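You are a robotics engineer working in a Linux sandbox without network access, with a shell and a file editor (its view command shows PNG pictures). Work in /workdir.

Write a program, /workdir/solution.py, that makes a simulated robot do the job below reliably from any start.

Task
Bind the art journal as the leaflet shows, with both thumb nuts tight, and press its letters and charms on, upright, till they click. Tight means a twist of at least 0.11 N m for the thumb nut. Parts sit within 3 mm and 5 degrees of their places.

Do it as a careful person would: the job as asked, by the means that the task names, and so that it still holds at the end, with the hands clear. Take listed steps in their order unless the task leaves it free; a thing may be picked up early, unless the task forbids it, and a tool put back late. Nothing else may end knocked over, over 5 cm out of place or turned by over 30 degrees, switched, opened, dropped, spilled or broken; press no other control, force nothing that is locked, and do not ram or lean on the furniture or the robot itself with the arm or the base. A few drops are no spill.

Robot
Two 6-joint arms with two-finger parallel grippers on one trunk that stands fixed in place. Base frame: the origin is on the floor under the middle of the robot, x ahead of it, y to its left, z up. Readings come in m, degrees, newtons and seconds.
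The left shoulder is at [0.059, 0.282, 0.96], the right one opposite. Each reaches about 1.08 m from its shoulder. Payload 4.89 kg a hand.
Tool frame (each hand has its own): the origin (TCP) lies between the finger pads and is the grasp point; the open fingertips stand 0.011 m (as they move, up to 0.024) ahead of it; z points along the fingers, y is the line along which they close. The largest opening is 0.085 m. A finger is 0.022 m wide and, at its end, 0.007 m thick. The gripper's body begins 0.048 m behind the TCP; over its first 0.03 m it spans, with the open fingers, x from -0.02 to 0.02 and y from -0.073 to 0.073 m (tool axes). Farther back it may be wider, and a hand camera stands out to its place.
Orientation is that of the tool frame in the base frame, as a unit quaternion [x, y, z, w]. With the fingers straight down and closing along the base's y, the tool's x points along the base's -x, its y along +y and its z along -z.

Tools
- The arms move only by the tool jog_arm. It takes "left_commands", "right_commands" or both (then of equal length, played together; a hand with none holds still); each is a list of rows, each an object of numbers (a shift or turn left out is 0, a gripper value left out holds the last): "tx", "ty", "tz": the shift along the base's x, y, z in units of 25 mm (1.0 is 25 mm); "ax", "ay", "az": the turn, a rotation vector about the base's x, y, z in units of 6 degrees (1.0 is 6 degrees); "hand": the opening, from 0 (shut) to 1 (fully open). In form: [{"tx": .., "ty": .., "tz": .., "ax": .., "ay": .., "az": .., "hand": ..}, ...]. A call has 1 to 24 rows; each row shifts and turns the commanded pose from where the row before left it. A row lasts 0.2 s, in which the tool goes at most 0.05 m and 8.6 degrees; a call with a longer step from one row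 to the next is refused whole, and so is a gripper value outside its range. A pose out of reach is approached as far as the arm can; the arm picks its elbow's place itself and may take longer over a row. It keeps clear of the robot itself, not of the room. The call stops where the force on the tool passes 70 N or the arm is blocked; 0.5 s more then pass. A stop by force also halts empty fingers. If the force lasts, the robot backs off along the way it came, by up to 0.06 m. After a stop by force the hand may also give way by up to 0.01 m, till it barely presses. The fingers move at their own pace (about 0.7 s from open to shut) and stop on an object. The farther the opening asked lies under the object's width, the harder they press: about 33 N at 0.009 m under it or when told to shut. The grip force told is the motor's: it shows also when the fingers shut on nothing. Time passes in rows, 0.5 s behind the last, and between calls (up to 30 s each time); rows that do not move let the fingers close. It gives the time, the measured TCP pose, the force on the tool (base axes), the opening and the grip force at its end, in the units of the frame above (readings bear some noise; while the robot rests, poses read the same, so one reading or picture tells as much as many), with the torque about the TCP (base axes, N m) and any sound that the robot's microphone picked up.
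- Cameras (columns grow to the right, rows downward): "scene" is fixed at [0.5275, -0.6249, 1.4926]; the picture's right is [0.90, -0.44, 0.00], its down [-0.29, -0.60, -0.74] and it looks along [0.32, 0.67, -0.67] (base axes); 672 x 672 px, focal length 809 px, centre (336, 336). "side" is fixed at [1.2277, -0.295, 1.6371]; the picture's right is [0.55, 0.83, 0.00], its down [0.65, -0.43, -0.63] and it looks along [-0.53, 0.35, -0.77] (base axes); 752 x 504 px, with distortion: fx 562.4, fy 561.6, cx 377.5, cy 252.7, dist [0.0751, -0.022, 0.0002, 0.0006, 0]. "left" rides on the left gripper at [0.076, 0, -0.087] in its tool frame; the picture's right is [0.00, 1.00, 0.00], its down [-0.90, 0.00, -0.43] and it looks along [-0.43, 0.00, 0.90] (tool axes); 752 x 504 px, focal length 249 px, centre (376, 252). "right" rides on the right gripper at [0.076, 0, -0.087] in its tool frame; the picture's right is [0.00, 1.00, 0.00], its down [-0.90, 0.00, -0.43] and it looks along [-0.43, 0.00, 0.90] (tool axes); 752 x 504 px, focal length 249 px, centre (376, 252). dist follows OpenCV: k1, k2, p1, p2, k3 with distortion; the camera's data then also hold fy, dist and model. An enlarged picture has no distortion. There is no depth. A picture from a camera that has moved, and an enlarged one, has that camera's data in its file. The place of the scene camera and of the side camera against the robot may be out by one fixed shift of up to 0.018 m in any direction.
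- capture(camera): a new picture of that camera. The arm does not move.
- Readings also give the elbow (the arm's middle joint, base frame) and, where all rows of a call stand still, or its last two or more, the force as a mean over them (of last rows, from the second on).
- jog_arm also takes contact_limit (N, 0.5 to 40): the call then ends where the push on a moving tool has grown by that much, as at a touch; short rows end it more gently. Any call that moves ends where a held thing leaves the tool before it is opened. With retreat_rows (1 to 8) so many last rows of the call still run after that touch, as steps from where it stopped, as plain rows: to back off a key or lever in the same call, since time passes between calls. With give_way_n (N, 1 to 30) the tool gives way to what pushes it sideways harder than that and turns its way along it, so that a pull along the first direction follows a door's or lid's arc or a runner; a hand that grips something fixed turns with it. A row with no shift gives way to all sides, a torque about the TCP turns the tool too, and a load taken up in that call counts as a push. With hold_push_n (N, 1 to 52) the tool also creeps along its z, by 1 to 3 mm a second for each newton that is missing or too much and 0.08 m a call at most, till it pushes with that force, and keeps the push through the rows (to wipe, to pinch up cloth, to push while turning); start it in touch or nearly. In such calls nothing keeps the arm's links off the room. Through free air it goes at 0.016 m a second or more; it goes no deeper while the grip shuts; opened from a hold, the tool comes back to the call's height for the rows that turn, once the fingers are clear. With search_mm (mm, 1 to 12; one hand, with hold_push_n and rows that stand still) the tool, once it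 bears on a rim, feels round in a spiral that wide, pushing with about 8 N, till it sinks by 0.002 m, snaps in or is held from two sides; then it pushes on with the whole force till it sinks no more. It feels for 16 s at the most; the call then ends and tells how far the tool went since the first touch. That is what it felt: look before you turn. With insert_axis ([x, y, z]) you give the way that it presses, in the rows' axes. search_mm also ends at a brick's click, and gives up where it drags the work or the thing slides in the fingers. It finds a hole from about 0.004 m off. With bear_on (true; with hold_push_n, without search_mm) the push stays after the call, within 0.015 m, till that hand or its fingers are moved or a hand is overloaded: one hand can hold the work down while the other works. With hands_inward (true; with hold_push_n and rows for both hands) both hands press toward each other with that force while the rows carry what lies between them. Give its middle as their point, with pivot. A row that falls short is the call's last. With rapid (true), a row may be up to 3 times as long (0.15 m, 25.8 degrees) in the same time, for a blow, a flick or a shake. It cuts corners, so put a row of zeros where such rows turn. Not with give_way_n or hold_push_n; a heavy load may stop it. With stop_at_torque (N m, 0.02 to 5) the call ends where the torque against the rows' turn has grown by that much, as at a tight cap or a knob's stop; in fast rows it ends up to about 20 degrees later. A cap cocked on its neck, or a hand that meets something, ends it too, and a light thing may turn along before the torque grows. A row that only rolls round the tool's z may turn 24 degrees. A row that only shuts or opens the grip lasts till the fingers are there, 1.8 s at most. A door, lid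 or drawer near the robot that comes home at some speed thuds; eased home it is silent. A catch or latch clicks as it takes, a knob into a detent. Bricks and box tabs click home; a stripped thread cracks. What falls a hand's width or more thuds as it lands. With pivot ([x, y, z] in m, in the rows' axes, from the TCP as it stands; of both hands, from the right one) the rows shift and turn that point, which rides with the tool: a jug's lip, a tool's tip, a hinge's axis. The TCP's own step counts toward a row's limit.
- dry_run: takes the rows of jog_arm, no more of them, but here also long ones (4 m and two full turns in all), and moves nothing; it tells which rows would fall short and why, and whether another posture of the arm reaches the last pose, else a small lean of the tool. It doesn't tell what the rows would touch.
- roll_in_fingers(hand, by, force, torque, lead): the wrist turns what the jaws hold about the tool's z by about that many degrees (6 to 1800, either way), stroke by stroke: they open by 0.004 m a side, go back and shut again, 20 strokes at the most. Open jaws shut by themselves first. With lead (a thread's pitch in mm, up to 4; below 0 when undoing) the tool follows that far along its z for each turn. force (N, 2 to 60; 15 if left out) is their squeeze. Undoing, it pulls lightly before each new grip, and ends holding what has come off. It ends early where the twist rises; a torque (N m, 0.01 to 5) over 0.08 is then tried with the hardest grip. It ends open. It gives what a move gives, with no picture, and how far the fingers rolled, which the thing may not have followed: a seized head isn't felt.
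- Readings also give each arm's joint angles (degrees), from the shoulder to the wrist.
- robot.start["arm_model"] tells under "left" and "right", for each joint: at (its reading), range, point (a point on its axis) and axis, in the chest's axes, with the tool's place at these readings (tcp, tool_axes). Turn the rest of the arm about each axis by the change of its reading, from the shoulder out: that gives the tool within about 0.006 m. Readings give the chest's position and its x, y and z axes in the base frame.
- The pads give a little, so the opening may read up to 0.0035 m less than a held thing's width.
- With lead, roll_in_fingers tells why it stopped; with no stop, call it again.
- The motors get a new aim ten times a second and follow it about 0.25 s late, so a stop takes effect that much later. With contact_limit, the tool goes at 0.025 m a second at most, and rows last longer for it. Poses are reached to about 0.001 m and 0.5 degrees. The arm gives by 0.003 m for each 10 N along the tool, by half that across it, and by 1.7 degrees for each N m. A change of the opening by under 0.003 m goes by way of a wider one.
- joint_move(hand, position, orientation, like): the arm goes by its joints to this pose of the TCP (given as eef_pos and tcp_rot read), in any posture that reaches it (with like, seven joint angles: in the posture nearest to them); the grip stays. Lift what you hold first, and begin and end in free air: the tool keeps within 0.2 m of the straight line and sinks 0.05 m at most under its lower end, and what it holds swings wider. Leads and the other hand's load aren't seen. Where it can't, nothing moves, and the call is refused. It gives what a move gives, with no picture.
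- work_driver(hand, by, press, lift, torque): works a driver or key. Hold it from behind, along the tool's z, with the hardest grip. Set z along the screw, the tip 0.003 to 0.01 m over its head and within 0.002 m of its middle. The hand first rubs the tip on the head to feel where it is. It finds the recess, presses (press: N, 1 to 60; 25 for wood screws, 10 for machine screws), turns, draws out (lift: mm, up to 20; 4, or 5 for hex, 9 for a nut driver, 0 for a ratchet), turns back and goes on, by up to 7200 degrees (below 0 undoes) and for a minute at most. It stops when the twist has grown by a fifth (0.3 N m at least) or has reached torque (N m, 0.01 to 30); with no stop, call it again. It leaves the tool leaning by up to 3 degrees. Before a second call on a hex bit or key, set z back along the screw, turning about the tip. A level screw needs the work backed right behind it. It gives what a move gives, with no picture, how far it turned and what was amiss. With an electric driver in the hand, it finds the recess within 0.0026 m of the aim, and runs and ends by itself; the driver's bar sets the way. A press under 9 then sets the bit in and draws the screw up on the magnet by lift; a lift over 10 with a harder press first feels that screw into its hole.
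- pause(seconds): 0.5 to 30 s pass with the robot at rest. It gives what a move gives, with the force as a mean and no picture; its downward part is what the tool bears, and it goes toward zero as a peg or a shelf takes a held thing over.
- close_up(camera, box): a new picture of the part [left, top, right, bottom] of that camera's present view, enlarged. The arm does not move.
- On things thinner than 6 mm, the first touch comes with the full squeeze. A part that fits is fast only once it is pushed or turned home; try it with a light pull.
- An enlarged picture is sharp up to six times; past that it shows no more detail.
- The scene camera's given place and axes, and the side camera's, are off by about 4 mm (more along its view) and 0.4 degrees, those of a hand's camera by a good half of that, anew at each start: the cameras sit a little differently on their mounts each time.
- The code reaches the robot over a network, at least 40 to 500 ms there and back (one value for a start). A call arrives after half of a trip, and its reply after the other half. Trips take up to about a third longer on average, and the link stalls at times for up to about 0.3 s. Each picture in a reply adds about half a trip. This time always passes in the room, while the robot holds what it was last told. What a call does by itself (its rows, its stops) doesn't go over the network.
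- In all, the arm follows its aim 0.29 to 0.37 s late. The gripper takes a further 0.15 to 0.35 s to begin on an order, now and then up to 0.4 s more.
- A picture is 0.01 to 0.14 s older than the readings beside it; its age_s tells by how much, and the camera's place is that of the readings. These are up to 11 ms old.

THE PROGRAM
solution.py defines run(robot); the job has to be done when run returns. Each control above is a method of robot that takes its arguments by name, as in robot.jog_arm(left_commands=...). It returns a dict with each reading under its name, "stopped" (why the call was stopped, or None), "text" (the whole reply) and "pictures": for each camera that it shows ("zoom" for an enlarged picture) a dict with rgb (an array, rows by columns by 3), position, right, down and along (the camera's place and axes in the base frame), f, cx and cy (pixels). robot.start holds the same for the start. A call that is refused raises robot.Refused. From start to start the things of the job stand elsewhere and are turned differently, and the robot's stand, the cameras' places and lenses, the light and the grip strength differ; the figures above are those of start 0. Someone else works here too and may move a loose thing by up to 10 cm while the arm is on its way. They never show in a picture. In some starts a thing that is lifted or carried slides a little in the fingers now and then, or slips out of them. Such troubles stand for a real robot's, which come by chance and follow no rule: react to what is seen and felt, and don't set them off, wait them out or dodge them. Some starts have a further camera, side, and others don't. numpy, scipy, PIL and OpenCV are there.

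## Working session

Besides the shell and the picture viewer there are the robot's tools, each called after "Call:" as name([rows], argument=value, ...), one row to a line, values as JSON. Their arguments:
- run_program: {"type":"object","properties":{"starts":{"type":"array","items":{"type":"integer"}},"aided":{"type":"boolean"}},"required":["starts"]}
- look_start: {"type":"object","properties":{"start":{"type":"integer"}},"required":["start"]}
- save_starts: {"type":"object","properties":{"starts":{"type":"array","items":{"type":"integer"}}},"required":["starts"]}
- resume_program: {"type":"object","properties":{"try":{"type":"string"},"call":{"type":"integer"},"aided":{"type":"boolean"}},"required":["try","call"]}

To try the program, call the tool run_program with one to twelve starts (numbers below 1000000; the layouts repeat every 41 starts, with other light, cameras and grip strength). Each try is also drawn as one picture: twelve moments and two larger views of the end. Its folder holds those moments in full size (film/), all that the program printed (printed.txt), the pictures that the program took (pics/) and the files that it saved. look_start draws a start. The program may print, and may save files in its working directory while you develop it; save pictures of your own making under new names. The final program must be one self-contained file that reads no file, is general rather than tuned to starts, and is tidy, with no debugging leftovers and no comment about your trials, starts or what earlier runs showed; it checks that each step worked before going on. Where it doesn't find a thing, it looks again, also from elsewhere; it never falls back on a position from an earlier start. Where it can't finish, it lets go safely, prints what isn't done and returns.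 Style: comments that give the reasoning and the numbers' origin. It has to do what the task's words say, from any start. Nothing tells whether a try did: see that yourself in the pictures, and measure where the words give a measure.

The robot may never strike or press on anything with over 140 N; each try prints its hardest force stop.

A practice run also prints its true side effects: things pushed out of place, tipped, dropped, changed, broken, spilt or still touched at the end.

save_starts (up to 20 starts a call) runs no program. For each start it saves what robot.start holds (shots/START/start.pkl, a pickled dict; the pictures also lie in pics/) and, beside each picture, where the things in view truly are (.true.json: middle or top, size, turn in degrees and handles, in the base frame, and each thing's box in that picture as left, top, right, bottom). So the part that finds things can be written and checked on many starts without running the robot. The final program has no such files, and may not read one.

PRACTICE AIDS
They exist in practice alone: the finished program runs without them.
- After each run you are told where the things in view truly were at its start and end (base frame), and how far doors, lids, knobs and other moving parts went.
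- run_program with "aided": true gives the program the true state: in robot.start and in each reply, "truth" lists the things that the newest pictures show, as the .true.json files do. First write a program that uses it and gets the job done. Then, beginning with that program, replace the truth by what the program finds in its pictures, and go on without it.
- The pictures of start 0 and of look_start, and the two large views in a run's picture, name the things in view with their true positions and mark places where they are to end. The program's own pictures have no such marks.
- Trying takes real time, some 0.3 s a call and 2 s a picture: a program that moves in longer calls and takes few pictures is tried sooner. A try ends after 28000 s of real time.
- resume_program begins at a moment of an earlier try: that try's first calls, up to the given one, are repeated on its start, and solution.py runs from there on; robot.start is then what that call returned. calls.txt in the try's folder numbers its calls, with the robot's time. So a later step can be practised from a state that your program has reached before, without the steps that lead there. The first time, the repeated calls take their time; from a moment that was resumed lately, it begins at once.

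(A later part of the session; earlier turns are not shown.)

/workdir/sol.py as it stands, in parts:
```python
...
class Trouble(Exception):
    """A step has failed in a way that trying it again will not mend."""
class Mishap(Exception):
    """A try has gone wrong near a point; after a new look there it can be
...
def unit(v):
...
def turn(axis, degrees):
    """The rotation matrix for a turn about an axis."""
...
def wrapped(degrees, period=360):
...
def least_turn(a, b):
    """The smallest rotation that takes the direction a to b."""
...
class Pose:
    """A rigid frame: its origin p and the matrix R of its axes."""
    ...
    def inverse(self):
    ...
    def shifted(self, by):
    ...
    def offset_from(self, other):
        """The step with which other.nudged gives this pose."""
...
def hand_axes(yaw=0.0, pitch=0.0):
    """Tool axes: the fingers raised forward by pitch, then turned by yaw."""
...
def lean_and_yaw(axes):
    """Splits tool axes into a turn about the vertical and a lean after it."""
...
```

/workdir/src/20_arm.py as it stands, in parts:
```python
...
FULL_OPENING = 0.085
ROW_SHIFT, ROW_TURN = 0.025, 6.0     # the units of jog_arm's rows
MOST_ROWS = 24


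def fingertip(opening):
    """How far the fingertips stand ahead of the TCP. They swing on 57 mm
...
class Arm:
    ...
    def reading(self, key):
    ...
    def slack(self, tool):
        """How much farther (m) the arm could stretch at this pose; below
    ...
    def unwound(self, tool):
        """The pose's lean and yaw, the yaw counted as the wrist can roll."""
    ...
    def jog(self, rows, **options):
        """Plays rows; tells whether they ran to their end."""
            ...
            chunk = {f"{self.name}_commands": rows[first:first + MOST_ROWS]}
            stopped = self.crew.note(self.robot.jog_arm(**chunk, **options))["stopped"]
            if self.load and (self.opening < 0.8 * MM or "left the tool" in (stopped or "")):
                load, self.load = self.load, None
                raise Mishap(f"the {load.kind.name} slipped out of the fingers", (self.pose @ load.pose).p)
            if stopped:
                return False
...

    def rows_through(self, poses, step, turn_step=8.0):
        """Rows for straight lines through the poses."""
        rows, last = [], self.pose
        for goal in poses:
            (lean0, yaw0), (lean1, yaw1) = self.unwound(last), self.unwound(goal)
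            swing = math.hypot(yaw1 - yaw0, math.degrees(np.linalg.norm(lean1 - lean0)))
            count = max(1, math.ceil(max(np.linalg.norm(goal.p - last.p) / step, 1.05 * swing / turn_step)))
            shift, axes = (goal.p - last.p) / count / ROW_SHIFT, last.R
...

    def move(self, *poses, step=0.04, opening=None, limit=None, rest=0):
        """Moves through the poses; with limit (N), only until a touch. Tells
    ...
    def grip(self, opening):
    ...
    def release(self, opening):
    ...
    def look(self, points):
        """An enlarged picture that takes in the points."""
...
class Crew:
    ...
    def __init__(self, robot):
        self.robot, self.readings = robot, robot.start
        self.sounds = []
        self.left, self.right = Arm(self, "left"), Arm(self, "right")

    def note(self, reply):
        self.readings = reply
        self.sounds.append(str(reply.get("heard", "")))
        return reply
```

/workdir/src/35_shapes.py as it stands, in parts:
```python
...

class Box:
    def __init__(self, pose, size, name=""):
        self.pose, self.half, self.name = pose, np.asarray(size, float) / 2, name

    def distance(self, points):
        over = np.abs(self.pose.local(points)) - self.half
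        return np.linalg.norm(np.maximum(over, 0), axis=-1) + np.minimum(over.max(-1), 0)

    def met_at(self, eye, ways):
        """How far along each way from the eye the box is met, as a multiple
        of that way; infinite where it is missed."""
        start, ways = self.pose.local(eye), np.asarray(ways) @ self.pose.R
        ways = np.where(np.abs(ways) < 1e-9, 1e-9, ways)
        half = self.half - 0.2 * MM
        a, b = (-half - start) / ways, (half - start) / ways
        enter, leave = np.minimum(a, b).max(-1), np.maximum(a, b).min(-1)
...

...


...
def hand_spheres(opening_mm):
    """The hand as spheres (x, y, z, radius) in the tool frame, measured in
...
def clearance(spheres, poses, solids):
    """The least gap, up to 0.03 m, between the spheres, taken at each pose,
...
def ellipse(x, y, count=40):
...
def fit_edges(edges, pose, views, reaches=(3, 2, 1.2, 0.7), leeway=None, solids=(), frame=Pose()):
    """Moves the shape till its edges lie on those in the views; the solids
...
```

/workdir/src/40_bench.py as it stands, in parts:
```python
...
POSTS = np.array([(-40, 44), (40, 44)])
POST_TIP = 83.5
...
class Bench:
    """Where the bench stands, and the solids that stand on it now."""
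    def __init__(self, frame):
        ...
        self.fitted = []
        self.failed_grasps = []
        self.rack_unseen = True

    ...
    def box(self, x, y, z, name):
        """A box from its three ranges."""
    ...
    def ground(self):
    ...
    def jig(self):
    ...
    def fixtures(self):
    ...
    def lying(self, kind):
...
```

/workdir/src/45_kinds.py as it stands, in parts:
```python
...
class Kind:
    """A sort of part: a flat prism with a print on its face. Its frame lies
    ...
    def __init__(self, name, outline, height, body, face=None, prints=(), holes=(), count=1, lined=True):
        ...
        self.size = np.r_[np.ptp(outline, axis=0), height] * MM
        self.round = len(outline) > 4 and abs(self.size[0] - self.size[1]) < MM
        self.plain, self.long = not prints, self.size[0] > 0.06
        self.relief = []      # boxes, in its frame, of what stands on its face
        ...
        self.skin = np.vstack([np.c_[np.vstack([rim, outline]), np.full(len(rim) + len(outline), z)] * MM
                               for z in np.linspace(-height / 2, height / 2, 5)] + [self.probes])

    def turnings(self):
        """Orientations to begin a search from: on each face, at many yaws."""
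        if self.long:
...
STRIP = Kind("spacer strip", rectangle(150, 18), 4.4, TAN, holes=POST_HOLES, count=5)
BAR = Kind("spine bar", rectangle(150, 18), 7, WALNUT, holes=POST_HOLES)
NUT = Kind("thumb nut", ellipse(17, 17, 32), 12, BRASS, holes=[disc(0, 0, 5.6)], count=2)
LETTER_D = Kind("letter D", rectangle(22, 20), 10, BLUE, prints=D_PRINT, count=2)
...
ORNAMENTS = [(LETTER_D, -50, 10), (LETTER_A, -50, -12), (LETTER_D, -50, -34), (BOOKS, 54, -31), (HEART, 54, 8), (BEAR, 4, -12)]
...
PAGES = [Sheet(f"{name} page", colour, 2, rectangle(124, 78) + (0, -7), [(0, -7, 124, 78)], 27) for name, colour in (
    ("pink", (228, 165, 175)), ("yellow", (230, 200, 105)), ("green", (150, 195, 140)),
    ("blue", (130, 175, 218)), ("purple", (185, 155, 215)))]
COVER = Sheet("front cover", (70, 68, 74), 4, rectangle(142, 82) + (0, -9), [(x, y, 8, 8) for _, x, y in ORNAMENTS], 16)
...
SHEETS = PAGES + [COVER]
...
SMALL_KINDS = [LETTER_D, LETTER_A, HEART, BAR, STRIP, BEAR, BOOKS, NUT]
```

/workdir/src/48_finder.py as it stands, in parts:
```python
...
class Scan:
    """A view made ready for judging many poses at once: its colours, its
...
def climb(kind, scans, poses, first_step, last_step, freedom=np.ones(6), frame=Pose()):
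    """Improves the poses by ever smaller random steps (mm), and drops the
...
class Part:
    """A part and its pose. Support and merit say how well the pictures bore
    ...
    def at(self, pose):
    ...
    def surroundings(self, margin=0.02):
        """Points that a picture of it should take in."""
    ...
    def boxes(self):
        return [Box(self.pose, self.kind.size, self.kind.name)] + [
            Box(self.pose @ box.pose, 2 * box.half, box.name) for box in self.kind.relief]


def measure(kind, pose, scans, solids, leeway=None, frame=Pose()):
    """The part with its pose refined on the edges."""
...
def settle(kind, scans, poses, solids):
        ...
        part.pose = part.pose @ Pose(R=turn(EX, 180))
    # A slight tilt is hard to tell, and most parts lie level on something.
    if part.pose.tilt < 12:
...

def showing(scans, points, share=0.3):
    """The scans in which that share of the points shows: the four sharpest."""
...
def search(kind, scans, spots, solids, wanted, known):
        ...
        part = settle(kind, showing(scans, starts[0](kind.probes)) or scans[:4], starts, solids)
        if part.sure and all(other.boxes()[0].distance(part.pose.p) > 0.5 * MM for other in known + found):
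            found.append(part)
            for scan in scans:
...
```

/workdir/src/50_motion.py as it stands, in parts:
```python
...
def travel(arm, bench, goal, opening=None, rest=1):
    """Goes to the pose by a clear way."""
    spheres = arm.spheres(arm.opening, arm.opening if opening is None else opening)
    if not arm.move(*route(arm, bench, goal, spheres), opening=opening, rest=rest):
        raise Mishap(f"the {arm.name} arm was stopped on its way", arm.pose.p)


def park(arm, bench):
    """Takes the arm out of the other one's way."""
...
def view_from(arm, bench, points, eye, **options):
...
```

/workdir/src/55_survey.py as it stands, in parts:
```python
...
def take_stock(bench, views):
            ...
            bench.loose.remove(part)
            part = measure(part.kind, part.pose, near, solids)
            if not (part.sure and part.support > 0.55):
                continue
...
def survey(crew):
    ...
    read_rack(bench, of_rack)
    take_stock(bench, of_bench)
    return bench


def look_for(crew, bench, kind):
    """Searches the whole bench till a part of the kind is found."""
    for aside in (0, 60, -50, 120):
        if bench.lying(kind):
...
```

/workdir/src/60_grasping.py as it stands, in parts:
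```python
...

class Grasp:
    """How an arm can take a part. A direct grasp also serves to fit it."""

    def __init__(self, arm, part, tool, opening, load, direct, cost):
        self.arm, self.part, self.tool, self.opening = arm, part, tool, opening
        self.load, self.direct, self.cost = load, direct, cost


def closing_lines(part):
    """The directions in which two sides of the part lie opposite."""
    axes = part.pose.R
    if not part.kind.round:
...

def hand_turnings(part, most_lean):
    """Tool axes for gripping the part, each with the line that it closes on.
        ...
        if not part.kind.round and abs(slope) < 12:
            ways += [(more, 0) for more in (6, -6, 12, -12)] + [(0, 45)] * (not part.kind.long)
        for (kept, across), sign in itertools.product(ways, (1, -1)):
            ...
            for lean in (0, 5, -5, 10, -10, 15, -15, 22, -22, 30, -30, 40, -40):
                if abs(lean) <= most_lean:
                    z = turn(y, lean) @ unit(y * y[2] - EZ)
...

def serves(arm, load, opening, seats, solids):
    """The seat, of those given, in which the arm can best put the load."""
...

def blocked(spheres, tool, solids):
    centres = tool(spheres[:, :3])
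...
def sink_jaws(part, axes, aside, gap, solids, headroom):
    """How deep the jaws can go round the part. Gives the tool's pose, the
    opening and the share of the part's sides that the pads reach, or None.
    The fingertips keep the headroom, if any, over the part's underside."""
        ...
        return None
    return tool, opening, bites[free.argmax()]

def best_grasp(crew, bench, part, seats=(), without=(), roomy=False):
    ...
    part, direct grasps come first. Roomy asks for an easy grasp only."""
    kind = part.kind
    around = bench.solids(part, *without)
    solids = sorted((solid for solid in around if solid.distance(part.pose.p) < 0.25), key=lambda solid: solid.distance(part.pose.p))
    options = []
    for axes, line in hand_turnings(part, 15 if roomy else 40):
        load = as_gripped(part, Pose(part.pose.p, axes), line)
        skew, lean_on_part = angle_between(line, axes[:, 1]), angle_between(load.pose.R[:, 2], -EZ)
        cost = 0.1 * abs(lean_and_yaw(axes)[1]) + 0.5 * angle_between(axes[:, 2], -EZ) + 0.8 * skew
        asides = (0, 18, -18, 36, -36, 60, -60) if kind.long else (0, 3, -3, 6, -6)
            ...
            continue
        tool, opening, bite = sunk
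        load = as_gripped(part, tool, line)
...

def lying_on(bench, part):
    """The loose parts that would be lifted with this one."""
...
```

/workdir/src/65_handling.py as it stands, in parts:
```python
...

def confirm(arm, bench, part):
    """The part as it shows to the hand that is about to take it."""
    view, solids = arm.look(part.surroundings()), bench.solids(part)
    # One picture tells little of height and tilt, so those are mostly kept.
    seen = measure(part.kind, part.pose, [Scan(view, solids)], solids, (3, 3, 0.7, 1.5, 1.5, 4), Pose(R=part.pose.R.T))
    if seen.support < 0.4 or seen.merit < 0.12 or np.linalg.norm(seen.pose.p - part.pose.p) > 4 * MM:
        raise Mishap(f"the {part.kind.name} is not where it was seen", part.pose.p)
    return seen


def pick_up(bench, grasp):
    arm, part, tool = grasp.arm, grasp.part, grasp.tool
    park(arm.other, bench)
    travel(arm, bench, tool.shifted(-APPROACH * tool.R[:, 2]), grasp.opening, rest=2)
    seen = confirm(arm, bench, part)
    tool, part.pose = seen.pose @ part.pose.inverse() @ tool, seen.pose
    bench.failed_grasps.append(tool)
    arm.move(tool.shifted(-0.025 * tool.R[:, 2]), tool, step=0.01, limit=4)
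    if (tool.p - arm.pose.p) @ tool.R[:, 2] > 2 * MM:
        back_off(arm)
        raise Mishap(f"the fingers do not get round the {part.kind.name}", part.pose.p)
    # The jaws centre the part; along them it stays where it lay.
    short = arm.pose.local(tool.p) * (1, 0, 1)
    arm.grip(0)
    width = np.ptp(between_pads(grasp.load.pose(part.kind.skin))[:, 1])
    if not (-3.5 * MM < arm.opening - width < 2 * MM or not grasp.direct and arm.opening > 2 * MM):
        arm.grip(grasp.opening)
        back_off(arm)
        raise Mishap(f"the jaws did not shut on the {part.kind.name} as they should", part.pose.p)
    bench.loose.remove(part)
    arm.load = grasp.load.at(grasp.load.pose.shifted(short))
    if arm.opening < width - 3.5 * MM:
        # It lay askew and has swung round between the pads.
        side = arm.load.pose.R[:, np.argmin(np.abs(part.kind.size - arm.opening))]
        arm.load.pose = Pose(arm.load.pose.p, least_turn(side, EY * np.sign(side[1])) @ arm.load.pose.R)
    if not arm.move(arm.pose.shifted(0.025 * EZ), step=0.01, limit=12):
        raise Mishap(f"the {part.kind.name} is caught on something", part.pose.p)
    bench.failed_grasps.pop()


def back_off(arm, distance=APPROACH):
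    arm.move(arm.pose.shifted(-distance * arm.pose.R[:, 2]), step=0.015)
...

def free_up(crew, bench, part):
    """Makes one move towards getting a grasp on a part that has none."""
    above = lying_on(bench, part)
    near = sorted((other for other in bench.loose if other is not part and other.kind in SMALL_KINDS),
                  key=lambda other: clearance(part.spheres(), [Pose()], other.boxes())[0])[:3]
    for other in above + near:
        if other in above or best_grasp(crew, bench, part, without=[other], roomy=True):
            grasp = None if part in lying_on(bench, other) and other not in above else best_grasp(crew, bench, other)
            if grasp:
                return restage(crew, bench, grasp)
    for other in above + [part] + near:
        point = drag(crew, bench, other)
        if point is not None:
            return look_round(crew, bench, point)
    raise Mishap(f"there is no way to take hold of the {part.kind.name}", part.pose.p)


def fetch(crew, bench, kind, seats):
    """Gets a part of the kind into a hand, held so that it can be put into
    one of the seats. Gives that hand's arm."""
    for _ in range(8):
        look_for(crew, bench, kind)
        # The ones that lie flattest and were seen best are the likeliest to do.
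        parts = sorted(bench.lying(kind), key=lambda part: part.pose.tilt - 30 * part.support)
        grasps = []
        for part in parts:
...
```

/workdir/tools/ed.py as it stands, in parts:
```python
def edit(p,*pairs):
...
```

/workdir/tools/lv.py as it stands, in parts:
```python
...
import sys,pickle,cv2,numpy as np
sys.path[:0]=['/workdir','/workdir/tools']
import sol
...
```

```bash
cd /workdir && python3 - <<'E'
import sys; sys.path.insert(0,'/workdir/tools')
from ed import edit
edit('src/35_shapes.py',
(('class Box:','    def met_at'),'''class Box:
    """A box; if oval, only the upright cylinder that fits into it is solid."""

    def __init__(self, pose, size, name="", oval=False):
        self.pose, self.half, self.name, self.oval = pose, np.asarray(size, float) / 2, name, oval

    def distance(self, points):
        local = np.abs(self.pose.local(points)) + 1e-9
        over = local - self.half
        if self.oval:
            radius, share = (np.linalg.norm(local[..., :2] / scale, axis=-1) for scale in (1, self.half[:2]))
            over = np.stack([radius - radius / share, over[..., 2]], axis=-1)
        return np.linalg.norm(np.maximum(over, 0), axis=-1) + np.minimum(over.max(-1), 0)

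'''))
edit('src/45_kinds.py',
('''        self.round = len(outline) > 4 and abs(self.size[0] - self.size[1]) < MM
''','''        self.oval = len(outline) > 4
        self.round = self.oval and abs(self.size[0] - self.size[1]) < MM
'''),
('''                               for z in np.linspace(-height / 2, height / 2, 5)] + [self.probes])
''','''                               for z in np.linspace(-height / 2, height / 2, 5)] + [self.probes])
        # Its core: a ring of points 1.5 mm inside it, where no other thing can be.
        self.core = np.c_[rim * (1 - 3 * MM / self.size[:2]), np.zeros(len(rim))] * MM
'''),
('''NUT = Kind("thumb nut", ellipse(17, 17, 32), 12,''','''NUT = Kind("thumb nut", ellipse(16.2, 16.2, 32), 12,'''))
edit('src/48_finder.py',
('''        return [Box(self.pose, self.kind.size, self.kind.name)] + [
            Box(self.pose @ box.pose, 2 * box.half, box.name) for box in self.kind.relief]
''','''        return [Box(self.pose, self.kind.size, self.kind.name, self.kind.oval)] + [
            Box(self.pose @ box.pose, 2 * box.half, box.name) for box in self.kind.relief]

    def has_room(self, solids):
        """Whether it can be here without being in something else. A slot's
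        box takes in the room for its sheet."""
        core = self.pose(self.kind.core)
        return all(solid.distance(core).min() > -0.6 * MM for solid in solids
                   if solid.name != "slot" or self.kind not in SHEETS)
'''),
(('''    # A slight tilt is hard to tell''','def showing'),'''    return levelled(part, scans, solids)


def levelled(part, scans, solids):
    """A slight tilt is hard to tell, and most parts lie level on something.
    Gives the part so laid, unless the pictures speak against it."""
    kind = part.kind
    if part.pose.tilt < 12:
        pose = Pose(part.pose.p, turn(EZ, part.pose.yaw))
        above = pose(kind.skin * (0.9, 0.9, 0)) + 4 * MM * EZ
        sink = min(solid.met_at(above, -EZ).min() for solid in solids) - 4.2 * MM - kind.size[2] / 2
        for drop, free in ((sink, 0.01), (0, 5)):
            if -5 * MM < drop < 3.2 * MM:
                level = measure(kind, pose.shifted(-drop * EZ), scans, solids, (5, 5, free, 0.01, 0.01, 10))
                if level.support > part.support - 0.07:
                    return level
    return part


'''),
('''        if part.sure and all(other.boxes()[0].distance(part.pose.p) > 0.5 * MM for other in known + found):
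''','''        if part.sure and part.has_room(solids + [other.boxes()[0] for other in known + found]):
'''))
edit('src/55_survey.py',
('''            part = measure(part.kind, part.pose, near, solids)
''','''            part = levelled(measure(part.kind, part.pose, near, solids), near, solids)
'''),
('''    take_stock(bench, of_bench)
    return bench
''','''    take_stock(bench, of_bench)
    if any(map(bench.missing, SMALL_KINDS)):
        take_stock(bench, bench_views(crew, bench, aside=60))
    return bench
'''),
('for aside in (0, 60, -50, 120):','for aside in (0, -50, 60, 120):'))
edit('src/20_arm.py',
('''            stopped = self.crew.note(self.robot.jog_arm(**chunk, **options))["stopped"]
''','''            try:
                stopped = self.crew.note(self.robot.jog_arm(**chunk, **options))["stopped"]
            except self.robot.Refused as refusal:
                raise Mishap(f"a move was refused ({refusal})", self.pose.p) from refusal
'''),
('''    def rows_through(self, poses, step, turn_step=8.0):
        """Rows for straight lines through the poses."""
        rows, last = [], self.pose
''','''    def rows_through(self, poses, step, start=None):
        """Rows for straight lines through the poses."""
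        rows, last = [], start or self.pose
'''),
('1.05 * swing / turn_step','1.05 * swing / MOST_TURN'),
('''MOST_ROWS = 24
''','''MOST_ROWS = 24
MOST_TURN, MOST_ROLL = 8.0, 23.0     # degrees in a row: a little under what is allowed
'''),
('''        self.sounds = []
''','''        self.clicks = 0
'''),
('''        self.sounds.append(str(reply.get("heard", "")))
''','''        self.clicks += any(sound in str(reply.get("heard")) for sound in ("snap", "click"))
'''))
edit('src/50_motion.py',
('''    """Goes to the pose by a clear way."""
    spheres = arm.spheres(arm.opening, arm.opening if opening is None else opening)
    if not''','''    """Goes to the pose by a clear way."""
    spheres = arm.spheres(arm.opening, arm.opening if opening is None else opening)
    there = np.all(np.abs(goal.offset_from(arm.pose)) < [1.5 * MM] * 3 + [0.02] * 3)
    if there and (opening is None or abs(opening - arm.opening) < MM):
        return
    if not'''))
edit('src/60_grasping.py',
(('class Grasp:','def closing_lines'),'''class Grasp:
    """How an arm can take a part: the tool's pose, the opening on the way in
    and once shut, and the load as it will sit in the fingers. A direct grasp
    also serves to fit the part."""

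    def __init__(self, arm, part, tool, opening, width, load, direct, cost):
        self.arm, self.part, self.tool, self.opening, self.width = arm, part, tool, opening, width
        self.load, self.direct, self.cost = load, direct, cost


'''),
('def hand_turnings(part, most_lean):','def hand_turnings(part, roomy):'),
('[(0, 45)] * (not part.kind.long)','[(0, 45)] * (not part.kind.long and not roomy)'),
('if abs(lean) <= most_lean:','if abs(lean) <= 15 or not roomy:'),
(('def serves(','def blocked'),'''def room_in_seat(bench, load, width, seat):
    """How well (m) the jaws, shut on the load, clear what is on the journal."""
    return clearance(hand_spheres(round(width / MM)), [seat @ load.pose.inverse()], bench.on_top)[0]


def serves(arm, bench, load, width, seats):
    """The seat, of those given, in which the arm can best put the load."""
    tools = [(seat @ load.pose.inverse(), seat) for seat in seats]
    opened = hand_spheres(min(85, round(width / MM) + 5))
    for tool, seat in sorted(tools, key=lambda pair: abs(lean_and_yaw(pair[0].R)[1])):
        if (min(arm.slack(tool), arm.slack(tool.shifted(0.04 * EZ))) > 4 * MM
                and room_in_seat(bench, load, width, seat) > 1.8 * MM
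                and clearance(opened, [tool], bench.ground() + bench.fixtures())[0] > 0.7 * MM):
            return seat
    return None


def mistrust(bench, tool):
    """The cost of a grasp for being like one that has failed, or like such a
    one with the hand turned half round."""
    likenesses = [tool.R[:, 1] @ failed.R[:, 1] for failed in bench.failed_grasps
                  if np.linalg.norm(tool.p - failed.p) < 8 * MM]
    return sum(50 if likeness > 0 else 25 for likeness in likenesses if abs(likeness) > 0.95)


'''),
('''    """How deep the jaws can go round the part. Gives the tool's pose, the
    opening and the share''','''    """How deep the jaws can go round the part. Gives the tool's pose, the
    width gripped and the share'''),
('return tool, opening, bites[free.argmax()]','return tool, width, bites[free.argmax()]'),
('''    kind = part.kind
    around = bench.solids(part, *without)
    solids = sorted((solid for solid in around if solid.distance(part.pose.p) < 0.25), key=lambda solid: solid.distance(part.pose.p))
    options = []
    for axes, line in hand_turnings(part, 15 if roomy else 40):
''','''    kind = part.kind
    solids = sorted((solid for solid in bench.solids(part, *without) if solid.distance(part.pose.p) < 0.25),
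                    key=lambda solid: solid.distance(part.pose.p))
    if kind in SHEETS:
        return sheet_grasp(crew, bench, part, solids)
    options = []
    for axes, line in hand_turnings(part, roomy):
'''),
(('''        tool, opening, bite = sunk''','def lying_on'),'''        tool, width, bite = sunk
        load = as_gripped(part, tool, line)
        cost += 60 * max(0, 0.7 - bite) + mistrust(bench, tool)
        if direct and (not best or cost < best.cost):
            seat = serves(arm, bench, load, width, seats)
            if seat is None:
                continue
            cost += 5 * max(0, 4 - room_in_seat(bench, load, width, seat) / MM)
        if not best or cost < best.cost:
            best = Grasp(arm, part, tool, width + 2 * gap, width, load, direct, cost)
            if roomy:
                break
    return best


def sheet_holds(kind):
    """Ways to hold a sheet, the best first: the tool's pose on it, the width
    gripped and the opening on the way in."""
    # By the near edge, a page together with its picture panel. The slant lets
    # the hand's body clear the table's edge while the sheet stands in the rack.
    panel = 0 if kind is COVER else 4 * MM
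    width = kind.size[2] + panel
    for slant, y, opening in itertools.product((74, 90, 60, 105), (-24, 0, -34, 18), (22, 14)):
        axes = turn(EX, 90) @ hand_axes(0, slant)
        tip = np.array([kind.overlap - kind.size[0] / 2, y * MM, panel / 2])
        yield Pose(tip - axes[:, 2] * fingertip(width), axes), width, opening * MM
    # From above, by the panel or by the stud in the cover's middle.
    relief = kind.relief[-1]
    width = 2 * relief.half[1]
    for lean, yaw, x in itertools.product((0, 10, 20, 30), (0, 180), (0, -35)):
        if kind is not COVER or (lean < 20 and x == 0):
            axes = turn(EY, -lean) @ hand_axes(yaw)
            tip = relief.pose([x * MM, 0, 0.6 * MM - relief.half[2] + PAD_HALF_WIDTH * math.sin(math.radians(lean))])
            yield Pose(tip - axes[:, 2] * fingertip(width), axes), width, min(width + 12 * MM, FULL_OPENING)


def sheet_grasp(crew, bench, sheet, solids):
    """The best hold on a sheet that is within reach here and over the posts."""
    grasps = []
    for rank, (hold, width, opening) in enumerate(sheet_holds(sheet.kind)):
        tool, load = sheet.pose @ hold, sheet.at(hold.inverse())
        way_in = [tool.shifted(-back * tool.R[:, 2]) for back in np.linspace(0, APPROACH, 10)]
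        if clearance(hand_spheres(round(opening / MM)), way_in, solids).min() < 0.5 * MM:
            continue
        for arm in (crew.right, crew.left):
            if (min(map(arm.slack, way_in + [tool.shifted(0.06 * EZ)])) > 5 * MM
                    and serves(arm, bench, load, width, [bench.level(0, 0, POST_TIP)])):
                cost = rank + 10 * (arm is crew.left) + mistrust(bench, tool)
                grasps.append(Grasp(arm, sheet, tool, opening, width, load, True, cost))
        if grasps and min(grasp.cost for grasp in grasps) <= rank:
            break
    return min(grasps, key=lambda grasp: grasp.cost, default=None)


'''))
edit('src/65_handling.py',
(('def confirm(','def back_off'),'''def confirm(arm, bench, part):
    """The part as it shows to the hand that is about to take it. The hand has
    to go by feel if it sees too little, as of a sheet's edge, and also where
    it has doubted before and other views have since borne the pose out."""
    if part.kind in SHEETS:
        return part
    solids = bench.solids(part)
    scans = showing([Scan(arm.look(part.surroundings()), solids)], part.pose(part.kind.probes))
    if not scans:
        return part
    # One picture tells little of height and tilt, so those are kept.
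    seen = measure(part.kind, part.pose, scans, solids, (3, 3, 0.01, 0.01, 0.01, 4), Pose(R=part.pose.R.T))
    if seen.support > 0.35 and seen.merit > 0.12 and np.linalg.norm(seen.pose.p - part.pose.p) < 4 * MM:
        return seen
    if any(np.linalg.norm(part.pose.p - point) < 2 * MM for point in bench.doubted):
        return part
    bench.doubted.append(part.pose.p)
    raise Mishap(f"the {part.kind.name} is not where it was seen", part.pose.p)


def pick_up(bench, grasp):
    arm, part, tool = grasp.arm, grasp.part, grasp.tool
    park(arm.other, bench)
    # The grasp counts as failed till it has worked.
    bench.failed_grasps.append(tool)
    travel(arm, bench, tool.shifted(-APPROACH * tool.R[:, 2]), grasp.opening, rest=2)
    seen = confirm(arm, bench, part)
    tool, part.pose = seen.pose @ part.pose.inverse() @ tool, seen.pose
    # Whatever comes of it, the part will not stay as it lay.
    bench.loose.remove(part)
    arm.move(tool.shifted(-0.025 * tool.R[:, 2]), tool, step=0.01, limit=5)
    if (tool.p - arm.pose.p) @ tool.R[:, 2] > 2 * MM:
        back_off(arm)
        raise Mishap(f"the fingers do not get round the {part.kind.name}", part.pose.p)
    # The jaws centre the part; along them it stays where it lay.
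    load = grasp.load.at(grasp.load.pose.shifted(arm.pose.local(tool.p) * (1, 0, 1)))
    arm.grip(0)
    if arm.opening < grasp.width - 3.5 * MM and not grasp.direct:
        # It lay askew and has swung round between the pads.
        side = load.pose.R[:, np.argmin(np.abs(part.kind.size - arm.opening))]
        load.pose = Pose(load.pose.p, least_turn(side, EY * np.sign(side[1])) @ load.pose.R)
    # The pads give by up to 3.5 mm, and a nut's knurls stand 2.5 mm proud.
    gripped = arm.opening > 1.5 * MM and (abs(arm.opening - grasp.width) < 3.5 * MM or not grasp.direct)
    arm.load = load if gripped else None
    # A sheet that stands has to rise above the others in the rack.
    lifts = (0.03, 0.14) if part.kind in SHEETS and abs(part.pose.R[2, 2]) < 0.7 else (0.025,)
    if not gripped or not arm.move(arm.pose.shifted(lifts[0] * EZ), step=0.01, limit=12):
        arm.release(grasp.opening)
        back_off(arm)
        raise Mishap(f"the {part.kind.name} did not come up with the jaws", part.pose.p)
    bench.failed_grasps.pop()
    if lifts[1:]:
        arm.move(arm.pose.shifted((lifts[1] - lifts[0]) * EZ), step=0.025)


'''),
(('def free_up(','def fetch('),'''def free_up(crew, bench, part):
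    """Makes one move towards getting a grasp on a part that has none."""
    above = lying_on(bench, part)
    gaps = {other: clearance(part.spheres(), [Pose()], other.boxes())[0] for other in bench.loose
            if other is not part and other not in above and other.kind in SMALL_KINDS}
    near = sorted((other for other in gaps if gaps[other] < 0.025), key=gaps.get)[:3]
    in_the_way = above + [other for other in near if best_grasp(crew, bench, part, without=[other])]
    # First lift away what is in the way, else drag that or the part itself,
    # else make room for dragging.
    for movers, dragging in ((in_the_way, False), (above + [part] + in_the_way, True), (near, False), (near, True)):
        for other in movers:
            if dragging:
                point = drag(crew, bench, other)
                if point is not None:
                    return look_round(crew, bench, point)
            elif other.kind in SMALL_KINDS and (other in above or not lying_on(bench, other)):
                grasp = best_grasp(crew, bench, other)
                if grasp:
                    return restage(crew, bench, grasp)
    # Perhaps it does not lie as it seemed to.
    bench.loose.remove(part)
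    raise Mishap(f"there is no way to take hold of the {part.kind.name}", part.pose.p)


'''),
('''    for _ in range(8):
        look_for(crew, bench, kind)
''','''    for _ in range(10):
        clear_the_way(crew, bench)
        look_for(crew, bench, kind)
'''),
('''def fetch(crew''','''def move_aside(crew, bench, part):
    """Makes one move towards getting a part to a free place."""
    grasp = None if lying_on(bench, part) else best_grasp(crew, bench, part)
    if grasp:
        restage(crew, bench, grasp)
    else:
        free_up(crew, bench, part)


def clear_the_way(crew, bench):
    """Moves off what has fallen onto the journal and, before the first page,
    what the finished stack would shut in."""
    finished = Bench(bench.frame)
    finished.stack_top, finished.rack_unseen = POST_TIP, False
    finished.loose = [part for part in bench.loose if part.kind in SHEETS]
    over = bench.box((-75, 75), (-54, 54), (bench.stack_top, 200), "")

    def in_the_way(part):
        if over.distance(part.pose(part.kind.core)).min() < 0:
            return True
        return (not bench.fitted and clearance(part.spheres(), [Pose()], bench.jig())[0] < 0.025
                and not best_grasp(crew, finished, part, roomy=True))

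    for _ in range(8):
        part = next((part for part in bench.loose if part.kind in SMALL_KINDS and in_the_way(part)), None)
        if part is None:
            return
        move_aside(crew, bench, part)


def fetch(crew'''))
edit('src/40_bench.py',
('''        self.failed_grasps = []
''','''        self.failed_grasps = []             # tool poses
        self.doubted = []                   # places where a hand did not see its part
'''))
E
cat > src/70_fitting.py <<'E'
# ======================================================================
# Putting a held part into its seat
# ======================================================================

def held(arm):
    """The load, with its pose in the base frame."""
    return arm.load.at(arm.pose @ arm.load.pose)


def from_the_side(arm):
    return arm.pose.R[2, 2] > -0.5


def measure_load(arm, bench, views):
    """Sees how the load sits in the fingers; it may have slid or turned
    between the pads. Gives how far (m) any of it is from where it was thought."""
    kind, before = arm.load.kind, held(arm)
    solids = bench.solids()
    scans = [Scan(view, solids) for view in views]
    pads = arm.load.pose.inverse() @ Pose(EZ * 0.015)
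    # The hand's own picture hardly tells a shift along its line of sight.
    leeway = (3, 0.4, 0.7, 0.4, 1.5, 0.4) if all(view.arm is arm for view in views) else (4, 1, 4, 1, 5, 1)
    part = measure(kind, before.pose, scans, solids, leeway, pads)
    starts = [before.pose @ pads @ Pose(np.array([x, 0, z]) * MM, turn(EY, degrees)) @ pads.inverse()
              for x, z, degrees in itertools.product((-5, 0, 5), (-4, 0, 4, 8), range(-20, 21, 4))]
    for pose in climb(kind, scans, starts, 3, 0.4, np.array([1, 0.1, 1, 0.1, 1, 0.1]), pads)[:2]:
        other = measure(kind, pose, scans, solids, (4, 0.6, 4, 0.6, 5, 0.6), pads)
        if other.rank > part.rank + 0.06:
            part = other
    if part.support < 0.3:
        raise Mishap(f"the {kind.name} does not show in the fingers", before.pose.p)
    arm.load = part.at(arm.pose.inverse() @ part.pose)
    return np.linalg.norm(part.pose(kind.probes) - before.pose(kind.probes), axis=1).max()


def watch_load(arm, bench, closely):
    """Measures the load with the camera that sees it best; closely, with both."""
    part, views = held(arm), []
    if closely or from_the_side(arm):
        beside = part.pose.p + bench.frame.R @ [-0.1, -0.17 * arm.side, 0.13] * (1.3 if part.kind in SHEETS else 1)
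        eye = bench.at(*ABOVE_JOURNAL) if from_the_side(arm) else beside
        views.append(view_from(arm.other, bench, part.surroundings(0.012), eye))
    if closely or not from_the_side(arm):
        views.append(arm.look(part.surroundings(0.012)))
    return measure_load(arm, bench, views)


def hover_over(arm, bench, mouth, depth, closely):
    """Holds the load over the pose mouth, and makes sure that, as it now sits
    in the fingers, the hand can lower it from there by depth."""
    travel(arm, bench, mouth.shifted(6 * MM * EZ) @ arm.load.pose.inverse(), rest=2)
    if watch_load(arm, bench, closely) > 3 * MM and not closely and not from_the_side(arm):
        watch_load(arm, bench, True)
    tool = mouth.shifted(-depth * EZ) @ arm.load.pose.inverse()
    if arm.slack(tool) < 2 * MM or clearance(hand_spheres(round(arm.opening / MM)), [tool], bench.solids())[0] < 0:
        raise Mishap(f"the {arm.load.kind.name} has slid too far in the fingers", mouth.p)


def align(arm, pose, about, within):
    """Brings the load to the pose. The arm's aim turns in half degrees, so
    straight moves then centre the point that matters."""
    arm.move(pose @ arm.load.pose.inverse(), step=0.02, rest=2)
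    for _ in range(2):
        miss = (pose(about) - held(arm).pose(about)) * (1, 1, 0)
        if np.abs(miss).max() > within:
            arm.move(arm.pose.shifted(miss), rest=2)


def sunk(arm, mouth, about=np.zeros(3)):
    """How far the load is below the pose."""
    return (mouth(about) - held(arm).pose(about))[2]


def thread_on(arm, bench, mouth, depth, about=np.zeros(3)):
    """Lowers the load, by depth, onto the two posts, which it meets in the
    pose mouth. Their tips catch it from about a millimetre off. Where it
    stands on them instead, it looks again and then tries to each side."""
    sides = [(0, 0)] * 3 + [(1, 0), (-1, 0), (0, 1), (0, -1), (0, 0), (1, 1), (-1, -1), (1, -1), (-1, 1), (2, 0), (-2, 0)]
    for attempt, side in enumerate(sides):
        if side == (0, 0):
            hover_over(arm, bench, mouth, depth, closely=attempt > 1)
        align(arm, mouth.shifted(np.r_[side, 3] * MM), about, 0.62 * MM)
        arm.move(arm.pose.shifted(-(depth + 3 * MM) * EZ), step=0.003, limit=3.5)
        if sunk(arm, mouth, about) > min(0.55 * depth, 4 * MM):
            return
        arm.move(arm.pose.shifted(EZ * (sunk(arm, mouth, about) + 6 * MM)), rest=1)
    raise Mishap(f"the {arm.load.kind.name} does not go onto the posts", mouth.p)


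def feel_on(arm, bench, mouth, depth, force, is_on):
    """Lowers the load onto a post or a stud, which it meets in the pose
    mouth, and feels round for the hole till is_on says that it is on."""
    for attempt in range(4):
        hover_over(arm, bench, mouth, depth, closely=attempt > 0)
        align(arm, mouth.shifted(3 * MM * EZ), np.zeros(3), 0.8 * MM)
        arm.move(arm.pose.shifted(-(depth + 5 * MM) * EZ), step=0.003, limit=3)
        if not is_on():
            arm.jog([{}] * 2, hold_push_n=force, search_mm=3.5, insert_axis=[0, 0, -1])
        if not is_on() and sunk(arm, mouth) > depth / 2:
            arm.jog([{}] * 6, hold_push_n=1.7 * force)
        # What does not come off with a light pull is fast, heard or not.
        if is_on() or not arm.move(arm.pose.shifted(EZ * (sunk(arm, mouth) + 6 * MM)), step=0.003, limit=6):
            return
    raise Mishap(f"the {arm.load.kind.name} does not go on", mouth.p)


def lower(arm, bench, opening, tool):
    """Goes down from the pose as far as the opened fingers will have room."""
    drops = np.arange(0, 60) * MM
    room = clearance(hand_spheres(round(opening / MM)), [tool.shifted(-drop * EZ) for drop in drops],
                     [solid for solid in bench.solids() if solid.name != "post"])
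    arm.move(tool.shifted(-drops[max(0, np.argmax(np.r_[room, 0] < 2 * MM) - 1)] * EZ), step=0.005, limit=5)


def pat(arm, bench, part, force=8):
    """Presses on a part's middle with the shut fingertips. Gives how much
    higher (m) it lies than its pose says."""
    top = part.pose([0, 0, part.kind.size[2] / 2])
    yaw = round(arm.unwound(arm.pose)[1] / 180) * 180 if part.kind.long else 0
    for lean in (0, 6, 12, 18, 24, 30):
        axes = turn(np.cross(EZ, unit(arm.shoulder - top)), lean) @ hand_axes(yaw)
        # The lowest corner of the tips is what touches.
        corner = axes @ [PAD_HALF_WIDTH, 7 * MM, 0] * 0
        tips = np.array([axes @ [x * PAD_HALF_WIDTH, y * 7 * MM, fingertip(0)] for x in (-1, 1) for y in (-1, 1)])
        touch = Pose(top - tips[tips[:, 2] < tips[:, 2].min() + 0.1 * MM].mean(0) * (0.5, 0.5, 1)
                     - axes[:, 2] * fingertip(0) * (0.5, 0.5, 0), axes)
        if arm.slack(touch.shifted(0.02 * EZ)) > 3 * MM:
            break
    travel(arm, bench, touch.shifted(0.012 * EZ), opening=0, rest=3)
    arm.move(touch.shifted(-4 * MM * EZ), step=0.005, limit=force)
    proud = (arm.pose.p - touch.p)[2]
    arm.move(arm.pose.shifted(EZ * (bench.at(0, 0, POST_TIP + 40) - arm.pose.p)[2]))
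    return proud


def fell_into(bench, seated, height):
    """Whether a part like this one has by itself come to lie in its seat, or
    up to height over it. It then no longer counts as loose."""
    kind = seated.kind
    for part in bench.lying(kind):
        *aside, up = seated.pose.local(part.pose.p)
        askew = 0 if kind is NUT else wrapped(part.pose.yaw - seated.pose.yaw, 180 if kind.plain else 360)
        if np.abs(aside).max() < 3 * MM and -3 * MM < up < height and part.pose.tilt < 10 and abs(askew) < 4:
            bench.loose.remove(part)
            return True
    return False


# ======================================================================
# Pages, cover, strips and bar
# ======================================================================

SPINE = np.array([0, POSTS[0][1], 0]) * MM
ABOVE_JOURNAL = (5, 35, 310)


def bind_sheet(crew, bench, kind):
    """Threads a page or the cover onto the posts."""
    half = kind.size[2] / MM / 2
    top = bench.stack_top + (0 if kind is PAGES[0] else STRIP.size[2] / MM) + 2 * half
    sheet = Part(kind, bench.level(0, 0, top - half))
    if not fell_into(bench, sheet, 6 * MM):
        arm = next((arm for arm in (crew.right, crew.left) if arm.load), None) or fetch(crew, bench, kind, [sheet.pose])
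        thread_on(arm, bench, bench.level(0, 0, POST_TIP + half), 5 * MM, SPINE)
        # With its spine dipped it goes farther down the posts before the lower
        # finger meets the stack. It slides down the rest when it is let go.
        hinge = Pose(held(arm).pose(SPINE), bench.frame.R)
        opening = min(arm.opening + 8 * MM, FULL_OPENING)
        lower(arm, bench, opening, hinge @ Pose(R=turn(EX, -6 * from_the_side(arm))) @ hinge.inverse() @ arm.pose)
        arm.release(opening)
        back_off(arm)
        if not from_the_side(arm) or arm is crew.left:
            park(arm, bench)
        view, solids = view_from(crew.left, bench, sheet.surroundings(0.012), bench.at(*ABOVE_JOURNAL)), bench.solids()
        seen = measure(kind, sheet.pose, [Scan(view, solids)], solids, (2, 2, 4, 3, 1, 1))
        if seen.support < 0.45 or seen.merit < 0.1 or np.abs((seen.pose(SPINE) - sheet.pose(SPINE))[:2]).max() > 2.5 * MM:
            raise Mishap(f"the {kind.name} is not on the posts", sheet.pose.p)
    bench.fitted.append(sheet)
    bench.stack_top, bench.on_top = top, sheet.boxes()[1:]


def lay_strip(crew, bench, kind):
    """Threads a spacer strip or the spine bar onto the posts and pats it down."""
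    half = kind.size[2] / MM / 2
    strip = Part(kind, bench.level(0, POSTS[0][1], bench.stack_top + half))
    arm = crew.left
    if not fell_into(bench, strip, 6 * MM):
        seats = [bench.level(0, POSTS[0][1], POST_TIP - 8 + half, yaw) for yaw in (0, 180)]
        arm = fetch(crew, bench, kind, seats)
        opening = arm.opening + 6 * MM
        seat = serves(arm, bench, arm.load, arm.opening, seats) or seats[0]
        thread_on(arm, bench, seat.shifted(8 * MM * EZ), 7 * MM)
        lower(arm, bench, opening, arm.pose)
        if watch_load(arm, bench, False) > 5 * MM:
            arm.move(arm.pose.shifted(EZ * (bench.at(0, 0, POST_TIP + 15) - held(arm).pose.p)[2]), step=0.01)
            raise Mishap(f"the {kind.name} stands on a post", seat.p)
        arm.release(opening)
        arm.move(arm.pose.shifted(0.02 * EZ))
    # The height at which it bears also tells that the sheet under it lies flat.
    if abs(pat(arm, bench, strip)) > 2 * MM and abs(pat(arm, bench, strip, 20)) > 2 * MM:
        raise Mishap(f"the {kind.name} does not lie flat on the stack", strip.pose.p)
    bench.fitted.append(strip)
    bench.on_top += strip.boxes()


# ======================================================================
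# Thumb nuts
# ======================================================================

NUT_SINKS = 3.0         # mm that a nut drops over a post's tip before its thread bears
FREE_RUN = 1750         # degrees that it is sure to run from there: it has 4.3 mm to go, 0.8 mm a turn
TIGHT = 0.2             # N m; the task asks for 0.11, and a reading may be 0.05 out
NUT_OPENING = 0.027


def seated_nut(bench, post):
    """Tightening presses the stack together by about a millimetre."""
    return Part(NUT, bench.level(*post, bench.stack_top + (BAR.size[2] + NUT.size[2] / 2) / MM - 1))


def swing(tool, axis, degrees, step):
    """Rows that turn the hand about the upright line through a point, and
    the pose in which they end."""
    count = max(1, math.ceil(abs(degrees) / step))
    places = [axis + turn(EZ, degrees * k / count) @ (tool.p - axis) for k in range(count + 1)]
    rows = [dict(zip(("tx", "ty", "tz", "az"), np.r_[(b - a) / ROW_SHIFT, degrees / count / ROW_TURN].tolist()))
            for a, b in zip(places, places[1:])]
    return rows, Pose(places[-1], turn(EZ, degrees) @ tool.R)


class Strokes:
    """The strokes with which a hand turns a nut on its post, from the yaw
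    first to the yaw last. Where the post is too far off for an upright hand,
    the hand leans and goes round on a cone."""

    def __init__(self, arm, bench, post):
        self.arm = arm
        # Fingertips that rubbed on the bar would feel like a tight nut.
        self.tip = bench.at(*post, bench.stack_top + BAR.size[2] / MM + 3.5)
        solids = [solid for solid in bench.solids() if np.linalg.norm((solid.pose.p - self.tip)[:2]) > 5 * MM]
        yaws = arm.unwound(Pose(self.tip, DOWN))[1] + np.arange(200, -201, -5)
        for self.lean, least in ((0, 150), (5, 170), (8, 150), (12, 130), (16, 110), (20, 90), (24, 70), (28, 40)):
            tools = [self.pose(yaw) for yaw in yaws]
            free = clearance(hand_spheres(round(NUT_OPENING / MM)), tools, solids) > 1.5 * MM
            free &= [arm.slack(tool) > 3 * MM and abs(arm.unwound(tool)[1] - yaw) < 5 for tool, yaw in zip(tools, yaws)]
            run = max((list(run) for ok, run in itertools.groupby(yaws, dict(zip(yaws, free)).get) if ok), key=len, default=[0])
            if run[0] - run[-1] >= least:
                # The last degrees are kept for trying the nut's twist.
                self.first, self.last = run[0], run[-1] + 5
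                return
        raise Trouble("a thumb nut is out of reach")

    @property
    def yaw(self):
        return self.arm.unwound(self.arm.pose)[1]

    @property
    def fast(self):
        return MOST_TURN if self.lean else MOST_ROLL

    def pose(self, yaw):
        """The tool on the nut, the fingertips' lower corner at the height of tip."""
        axes, raised = hand_axes(yaw, self.lean), PAD_HALF_WIDTH * math.sin(math.radians(self.lean))
        return Pose(self.tip + EZ * raised - axes[:, 2] * fingertip(NUT.size[0]), axes)

    def regrip(self, yaw):
        """Lets go, swings to the yaw and grips anew."""
        rows, end = swing(self.arm.pose, self.tip, yaw - self.yaw, self.fast)
        rows += self.arm.rows_through([self.pose(yaw)], 0.02, end)
        self.arm.jog([{"hand": NUT_OPENING / FULL_OPENING}] + rows + [{}, {"hand": 0}], give_way_n=30)
        if abs(self.arm.opening - NUT.size[0]) > 4 * MM:
            self.leave()
            raise Mishap("the thumb nut is not on its post", self.tip)

    def turn_to(self, yaw, step):
        """Tells whether the nut ran free. A light push follows the thread."""
        return self.arm.jog(swing(self.arm.pose, self.tip, yaw - self.yaw, step)[0], hold_push_n=2, stop_at_torque=TIGHT)

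    def resists(self):
        """Winds the wrist up by degrees; tells whether the nut holds the twist."""
        for _ in range(5):
            self.arm.jog(swing(self.arm.pose, self.tip, -1.5, MOST_TURN)[0] + [{}, {}], give_way_n=30)
            if abs(self.arm.reading("wrist_torque")[2]) > TIGHT:
                return True
        return False

    def leave(self):
        self.arm.grip(NUT_OPENING)
        self.arm.move(self.arm.pose.shifted(0.03 * EZ))


def tighten(crew, bench, post, free_run=0):
    """Turns a nut down till it holds the twist; slowly after its free run."""
    arm = crew.left
    strokes = Strokes(arm, bench, post)
    start = strokes.pose(np.clip(strokes.yaw, strokes.last, strokes.first))
    park(crew.right, bench)
    if np.linalg.norm(arm.pose.p - start.p) > 0.02:
        travel(arm, bench, start.shifted(0.025 * EZ), NUT_OPENING, rest=2)
    arm.move(start, step=0.01, limit=6)
    turned = 0
    while turned < 1.7 * FREE_RUN:
        strokes.regrip(strokes.first)
        slow = turned + strokes.first - strokes.last > free_run
        ran = strokes.turn_to(strokes.last, MOST_TURN if slow else strokes.fast)
        turned += max(strokes.first - strokes.yaw, 30)
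        if not ran and strokes.resists():
            return strokes.leave()
    strokes.leave()
    raise Mishap("the thumb nut does not get tight", strokes.tip)


def screw_nut(crew, bench, post):
    """Sets a thumb nut on the post and screws it down."""
    nut, free_run = seated_nut(bench, post), 0
    if not fell_into(bench, nut, 7 * MM):
        seats = [bench.level(*post, POST_TIP + NUT.size[2] / MM / 2, yaw) for yaw in range(0, 360, 15)]
        arm = fetch(crew, bench, NUT, seats)
        mouth = serves(arm, bench, arm.load, arm.opening, seats) or seats[0]
        feel_on(arm, bench, mouth, NUT_SINKS * MM, 8, lambda: sunk(arm, mouth) > 0.7 * NUT_SINKS * MM)
        # A short turn under a light push starts it straight in its thread.
        turns = [swing(arm.pose, nut.pose.p, degrees, MOST_TURN) for degrees in (-40, -25, -10)]
        arm.jog(next((rows for rows, end in turns if arm.slack(end) > 2 * MM), [{}]), hold_push_n=3)
        arm.release(NUT_OPENING)
        free_run = FREE_RUN
    tighten(crew, bench, post, free_run)
    if pat(crew.left, bench, nut) > 2.2 * MM:
        raise Trouble("a thumb nut jams before it is down on the bar")
    bench.fitted.append(nut)
    bench.on_top += nut.boxes()


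# ======================================================================
# Letters and charms
# ======================================================================

def journal_views(crew, bench):
    park(crew.right, bench)
    points = Part(COVER, bench.level(0, 0, bench.stack_top)).surroundings(0.015)
    return [view_from(crew.left, bench, points, bench.at(*eye)) for eye in ((-20, 60, 290), (-120, -60, 260))]


def fitted_cover(bench):
    return next(part for part in bench.fitted if part.kind is COVER)


def measure_cover(crew, bench):
    """Finds the cover's true pose; its holes leave it some play on the posts."""
    cover = fitted_cover(bench)
    solids = [solid for solid in bench.solids() if solid.name not in (COVER.name, "stack")]
    fit = fit_edges(COVER.edges, cover.pose, journal_views(crew, bench), (2, 1.3, 0.9, 0.7), (1, 1, 0.3, 0.3, 0.3, 1), solids)
    if fit.support > 0.4:
        cover.pose = fit.pose


def press_ornament(crew, bench, kind, x, y):
    """Presses a letter or a charm onto its stud till it clicks."""
    ornament = Part(kind, fitted_cover(bench).pose @ Pose([x * MM, y * MM, (COVER.size[2] + kind.size[2]) / 2]))
    if fell_into(bench, ornament, 3 * MM):
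        if pat(crew.left, bench, ornament, 18) > 1.5 * MM:
            raise Mishap(f"the {kind.name} does not go home", ornament.pose.p)
    else:
        arm = fetch(crew, bench, kind, [ornament.pose])
        clicks = crew.clicks
        feel_on(arm, bench, ornament.pose.shifted(4 * MM * EZ), 4 * MM, 12, lambda: crew.clicks > clicks)
        arm.release(arm.opening + 5 * MM)
        back_off(arm, 0.03)
    bench.fitted.append(ornament)
    bench.on_top += ornament.boxes()


def inspect(crew, bench):
    """A last look that every letter and charm sits upright in its place."""
    views = journal_views(crew, bench)
    for part in bench.fitted[-len(ORNAMENTS):]:
        solids = [solid for solid in bench.solids() if np.linalg.norm(solid.pose.p - part.pose.p) > 5 * MM]
        seen = measure(part.kind, part.pose, [Scan(view, solids) for view in views], solids)
        off = np.abs(seen.pose.offset_from(part.pose))
        if seen.merit < 0.15 or off[:3].max() > 3 * MM or off[5] > math.radians(5):
            raise Trouble(f"the {part.kind.name} does not show in its place")
E
```

```text
(no output)
```

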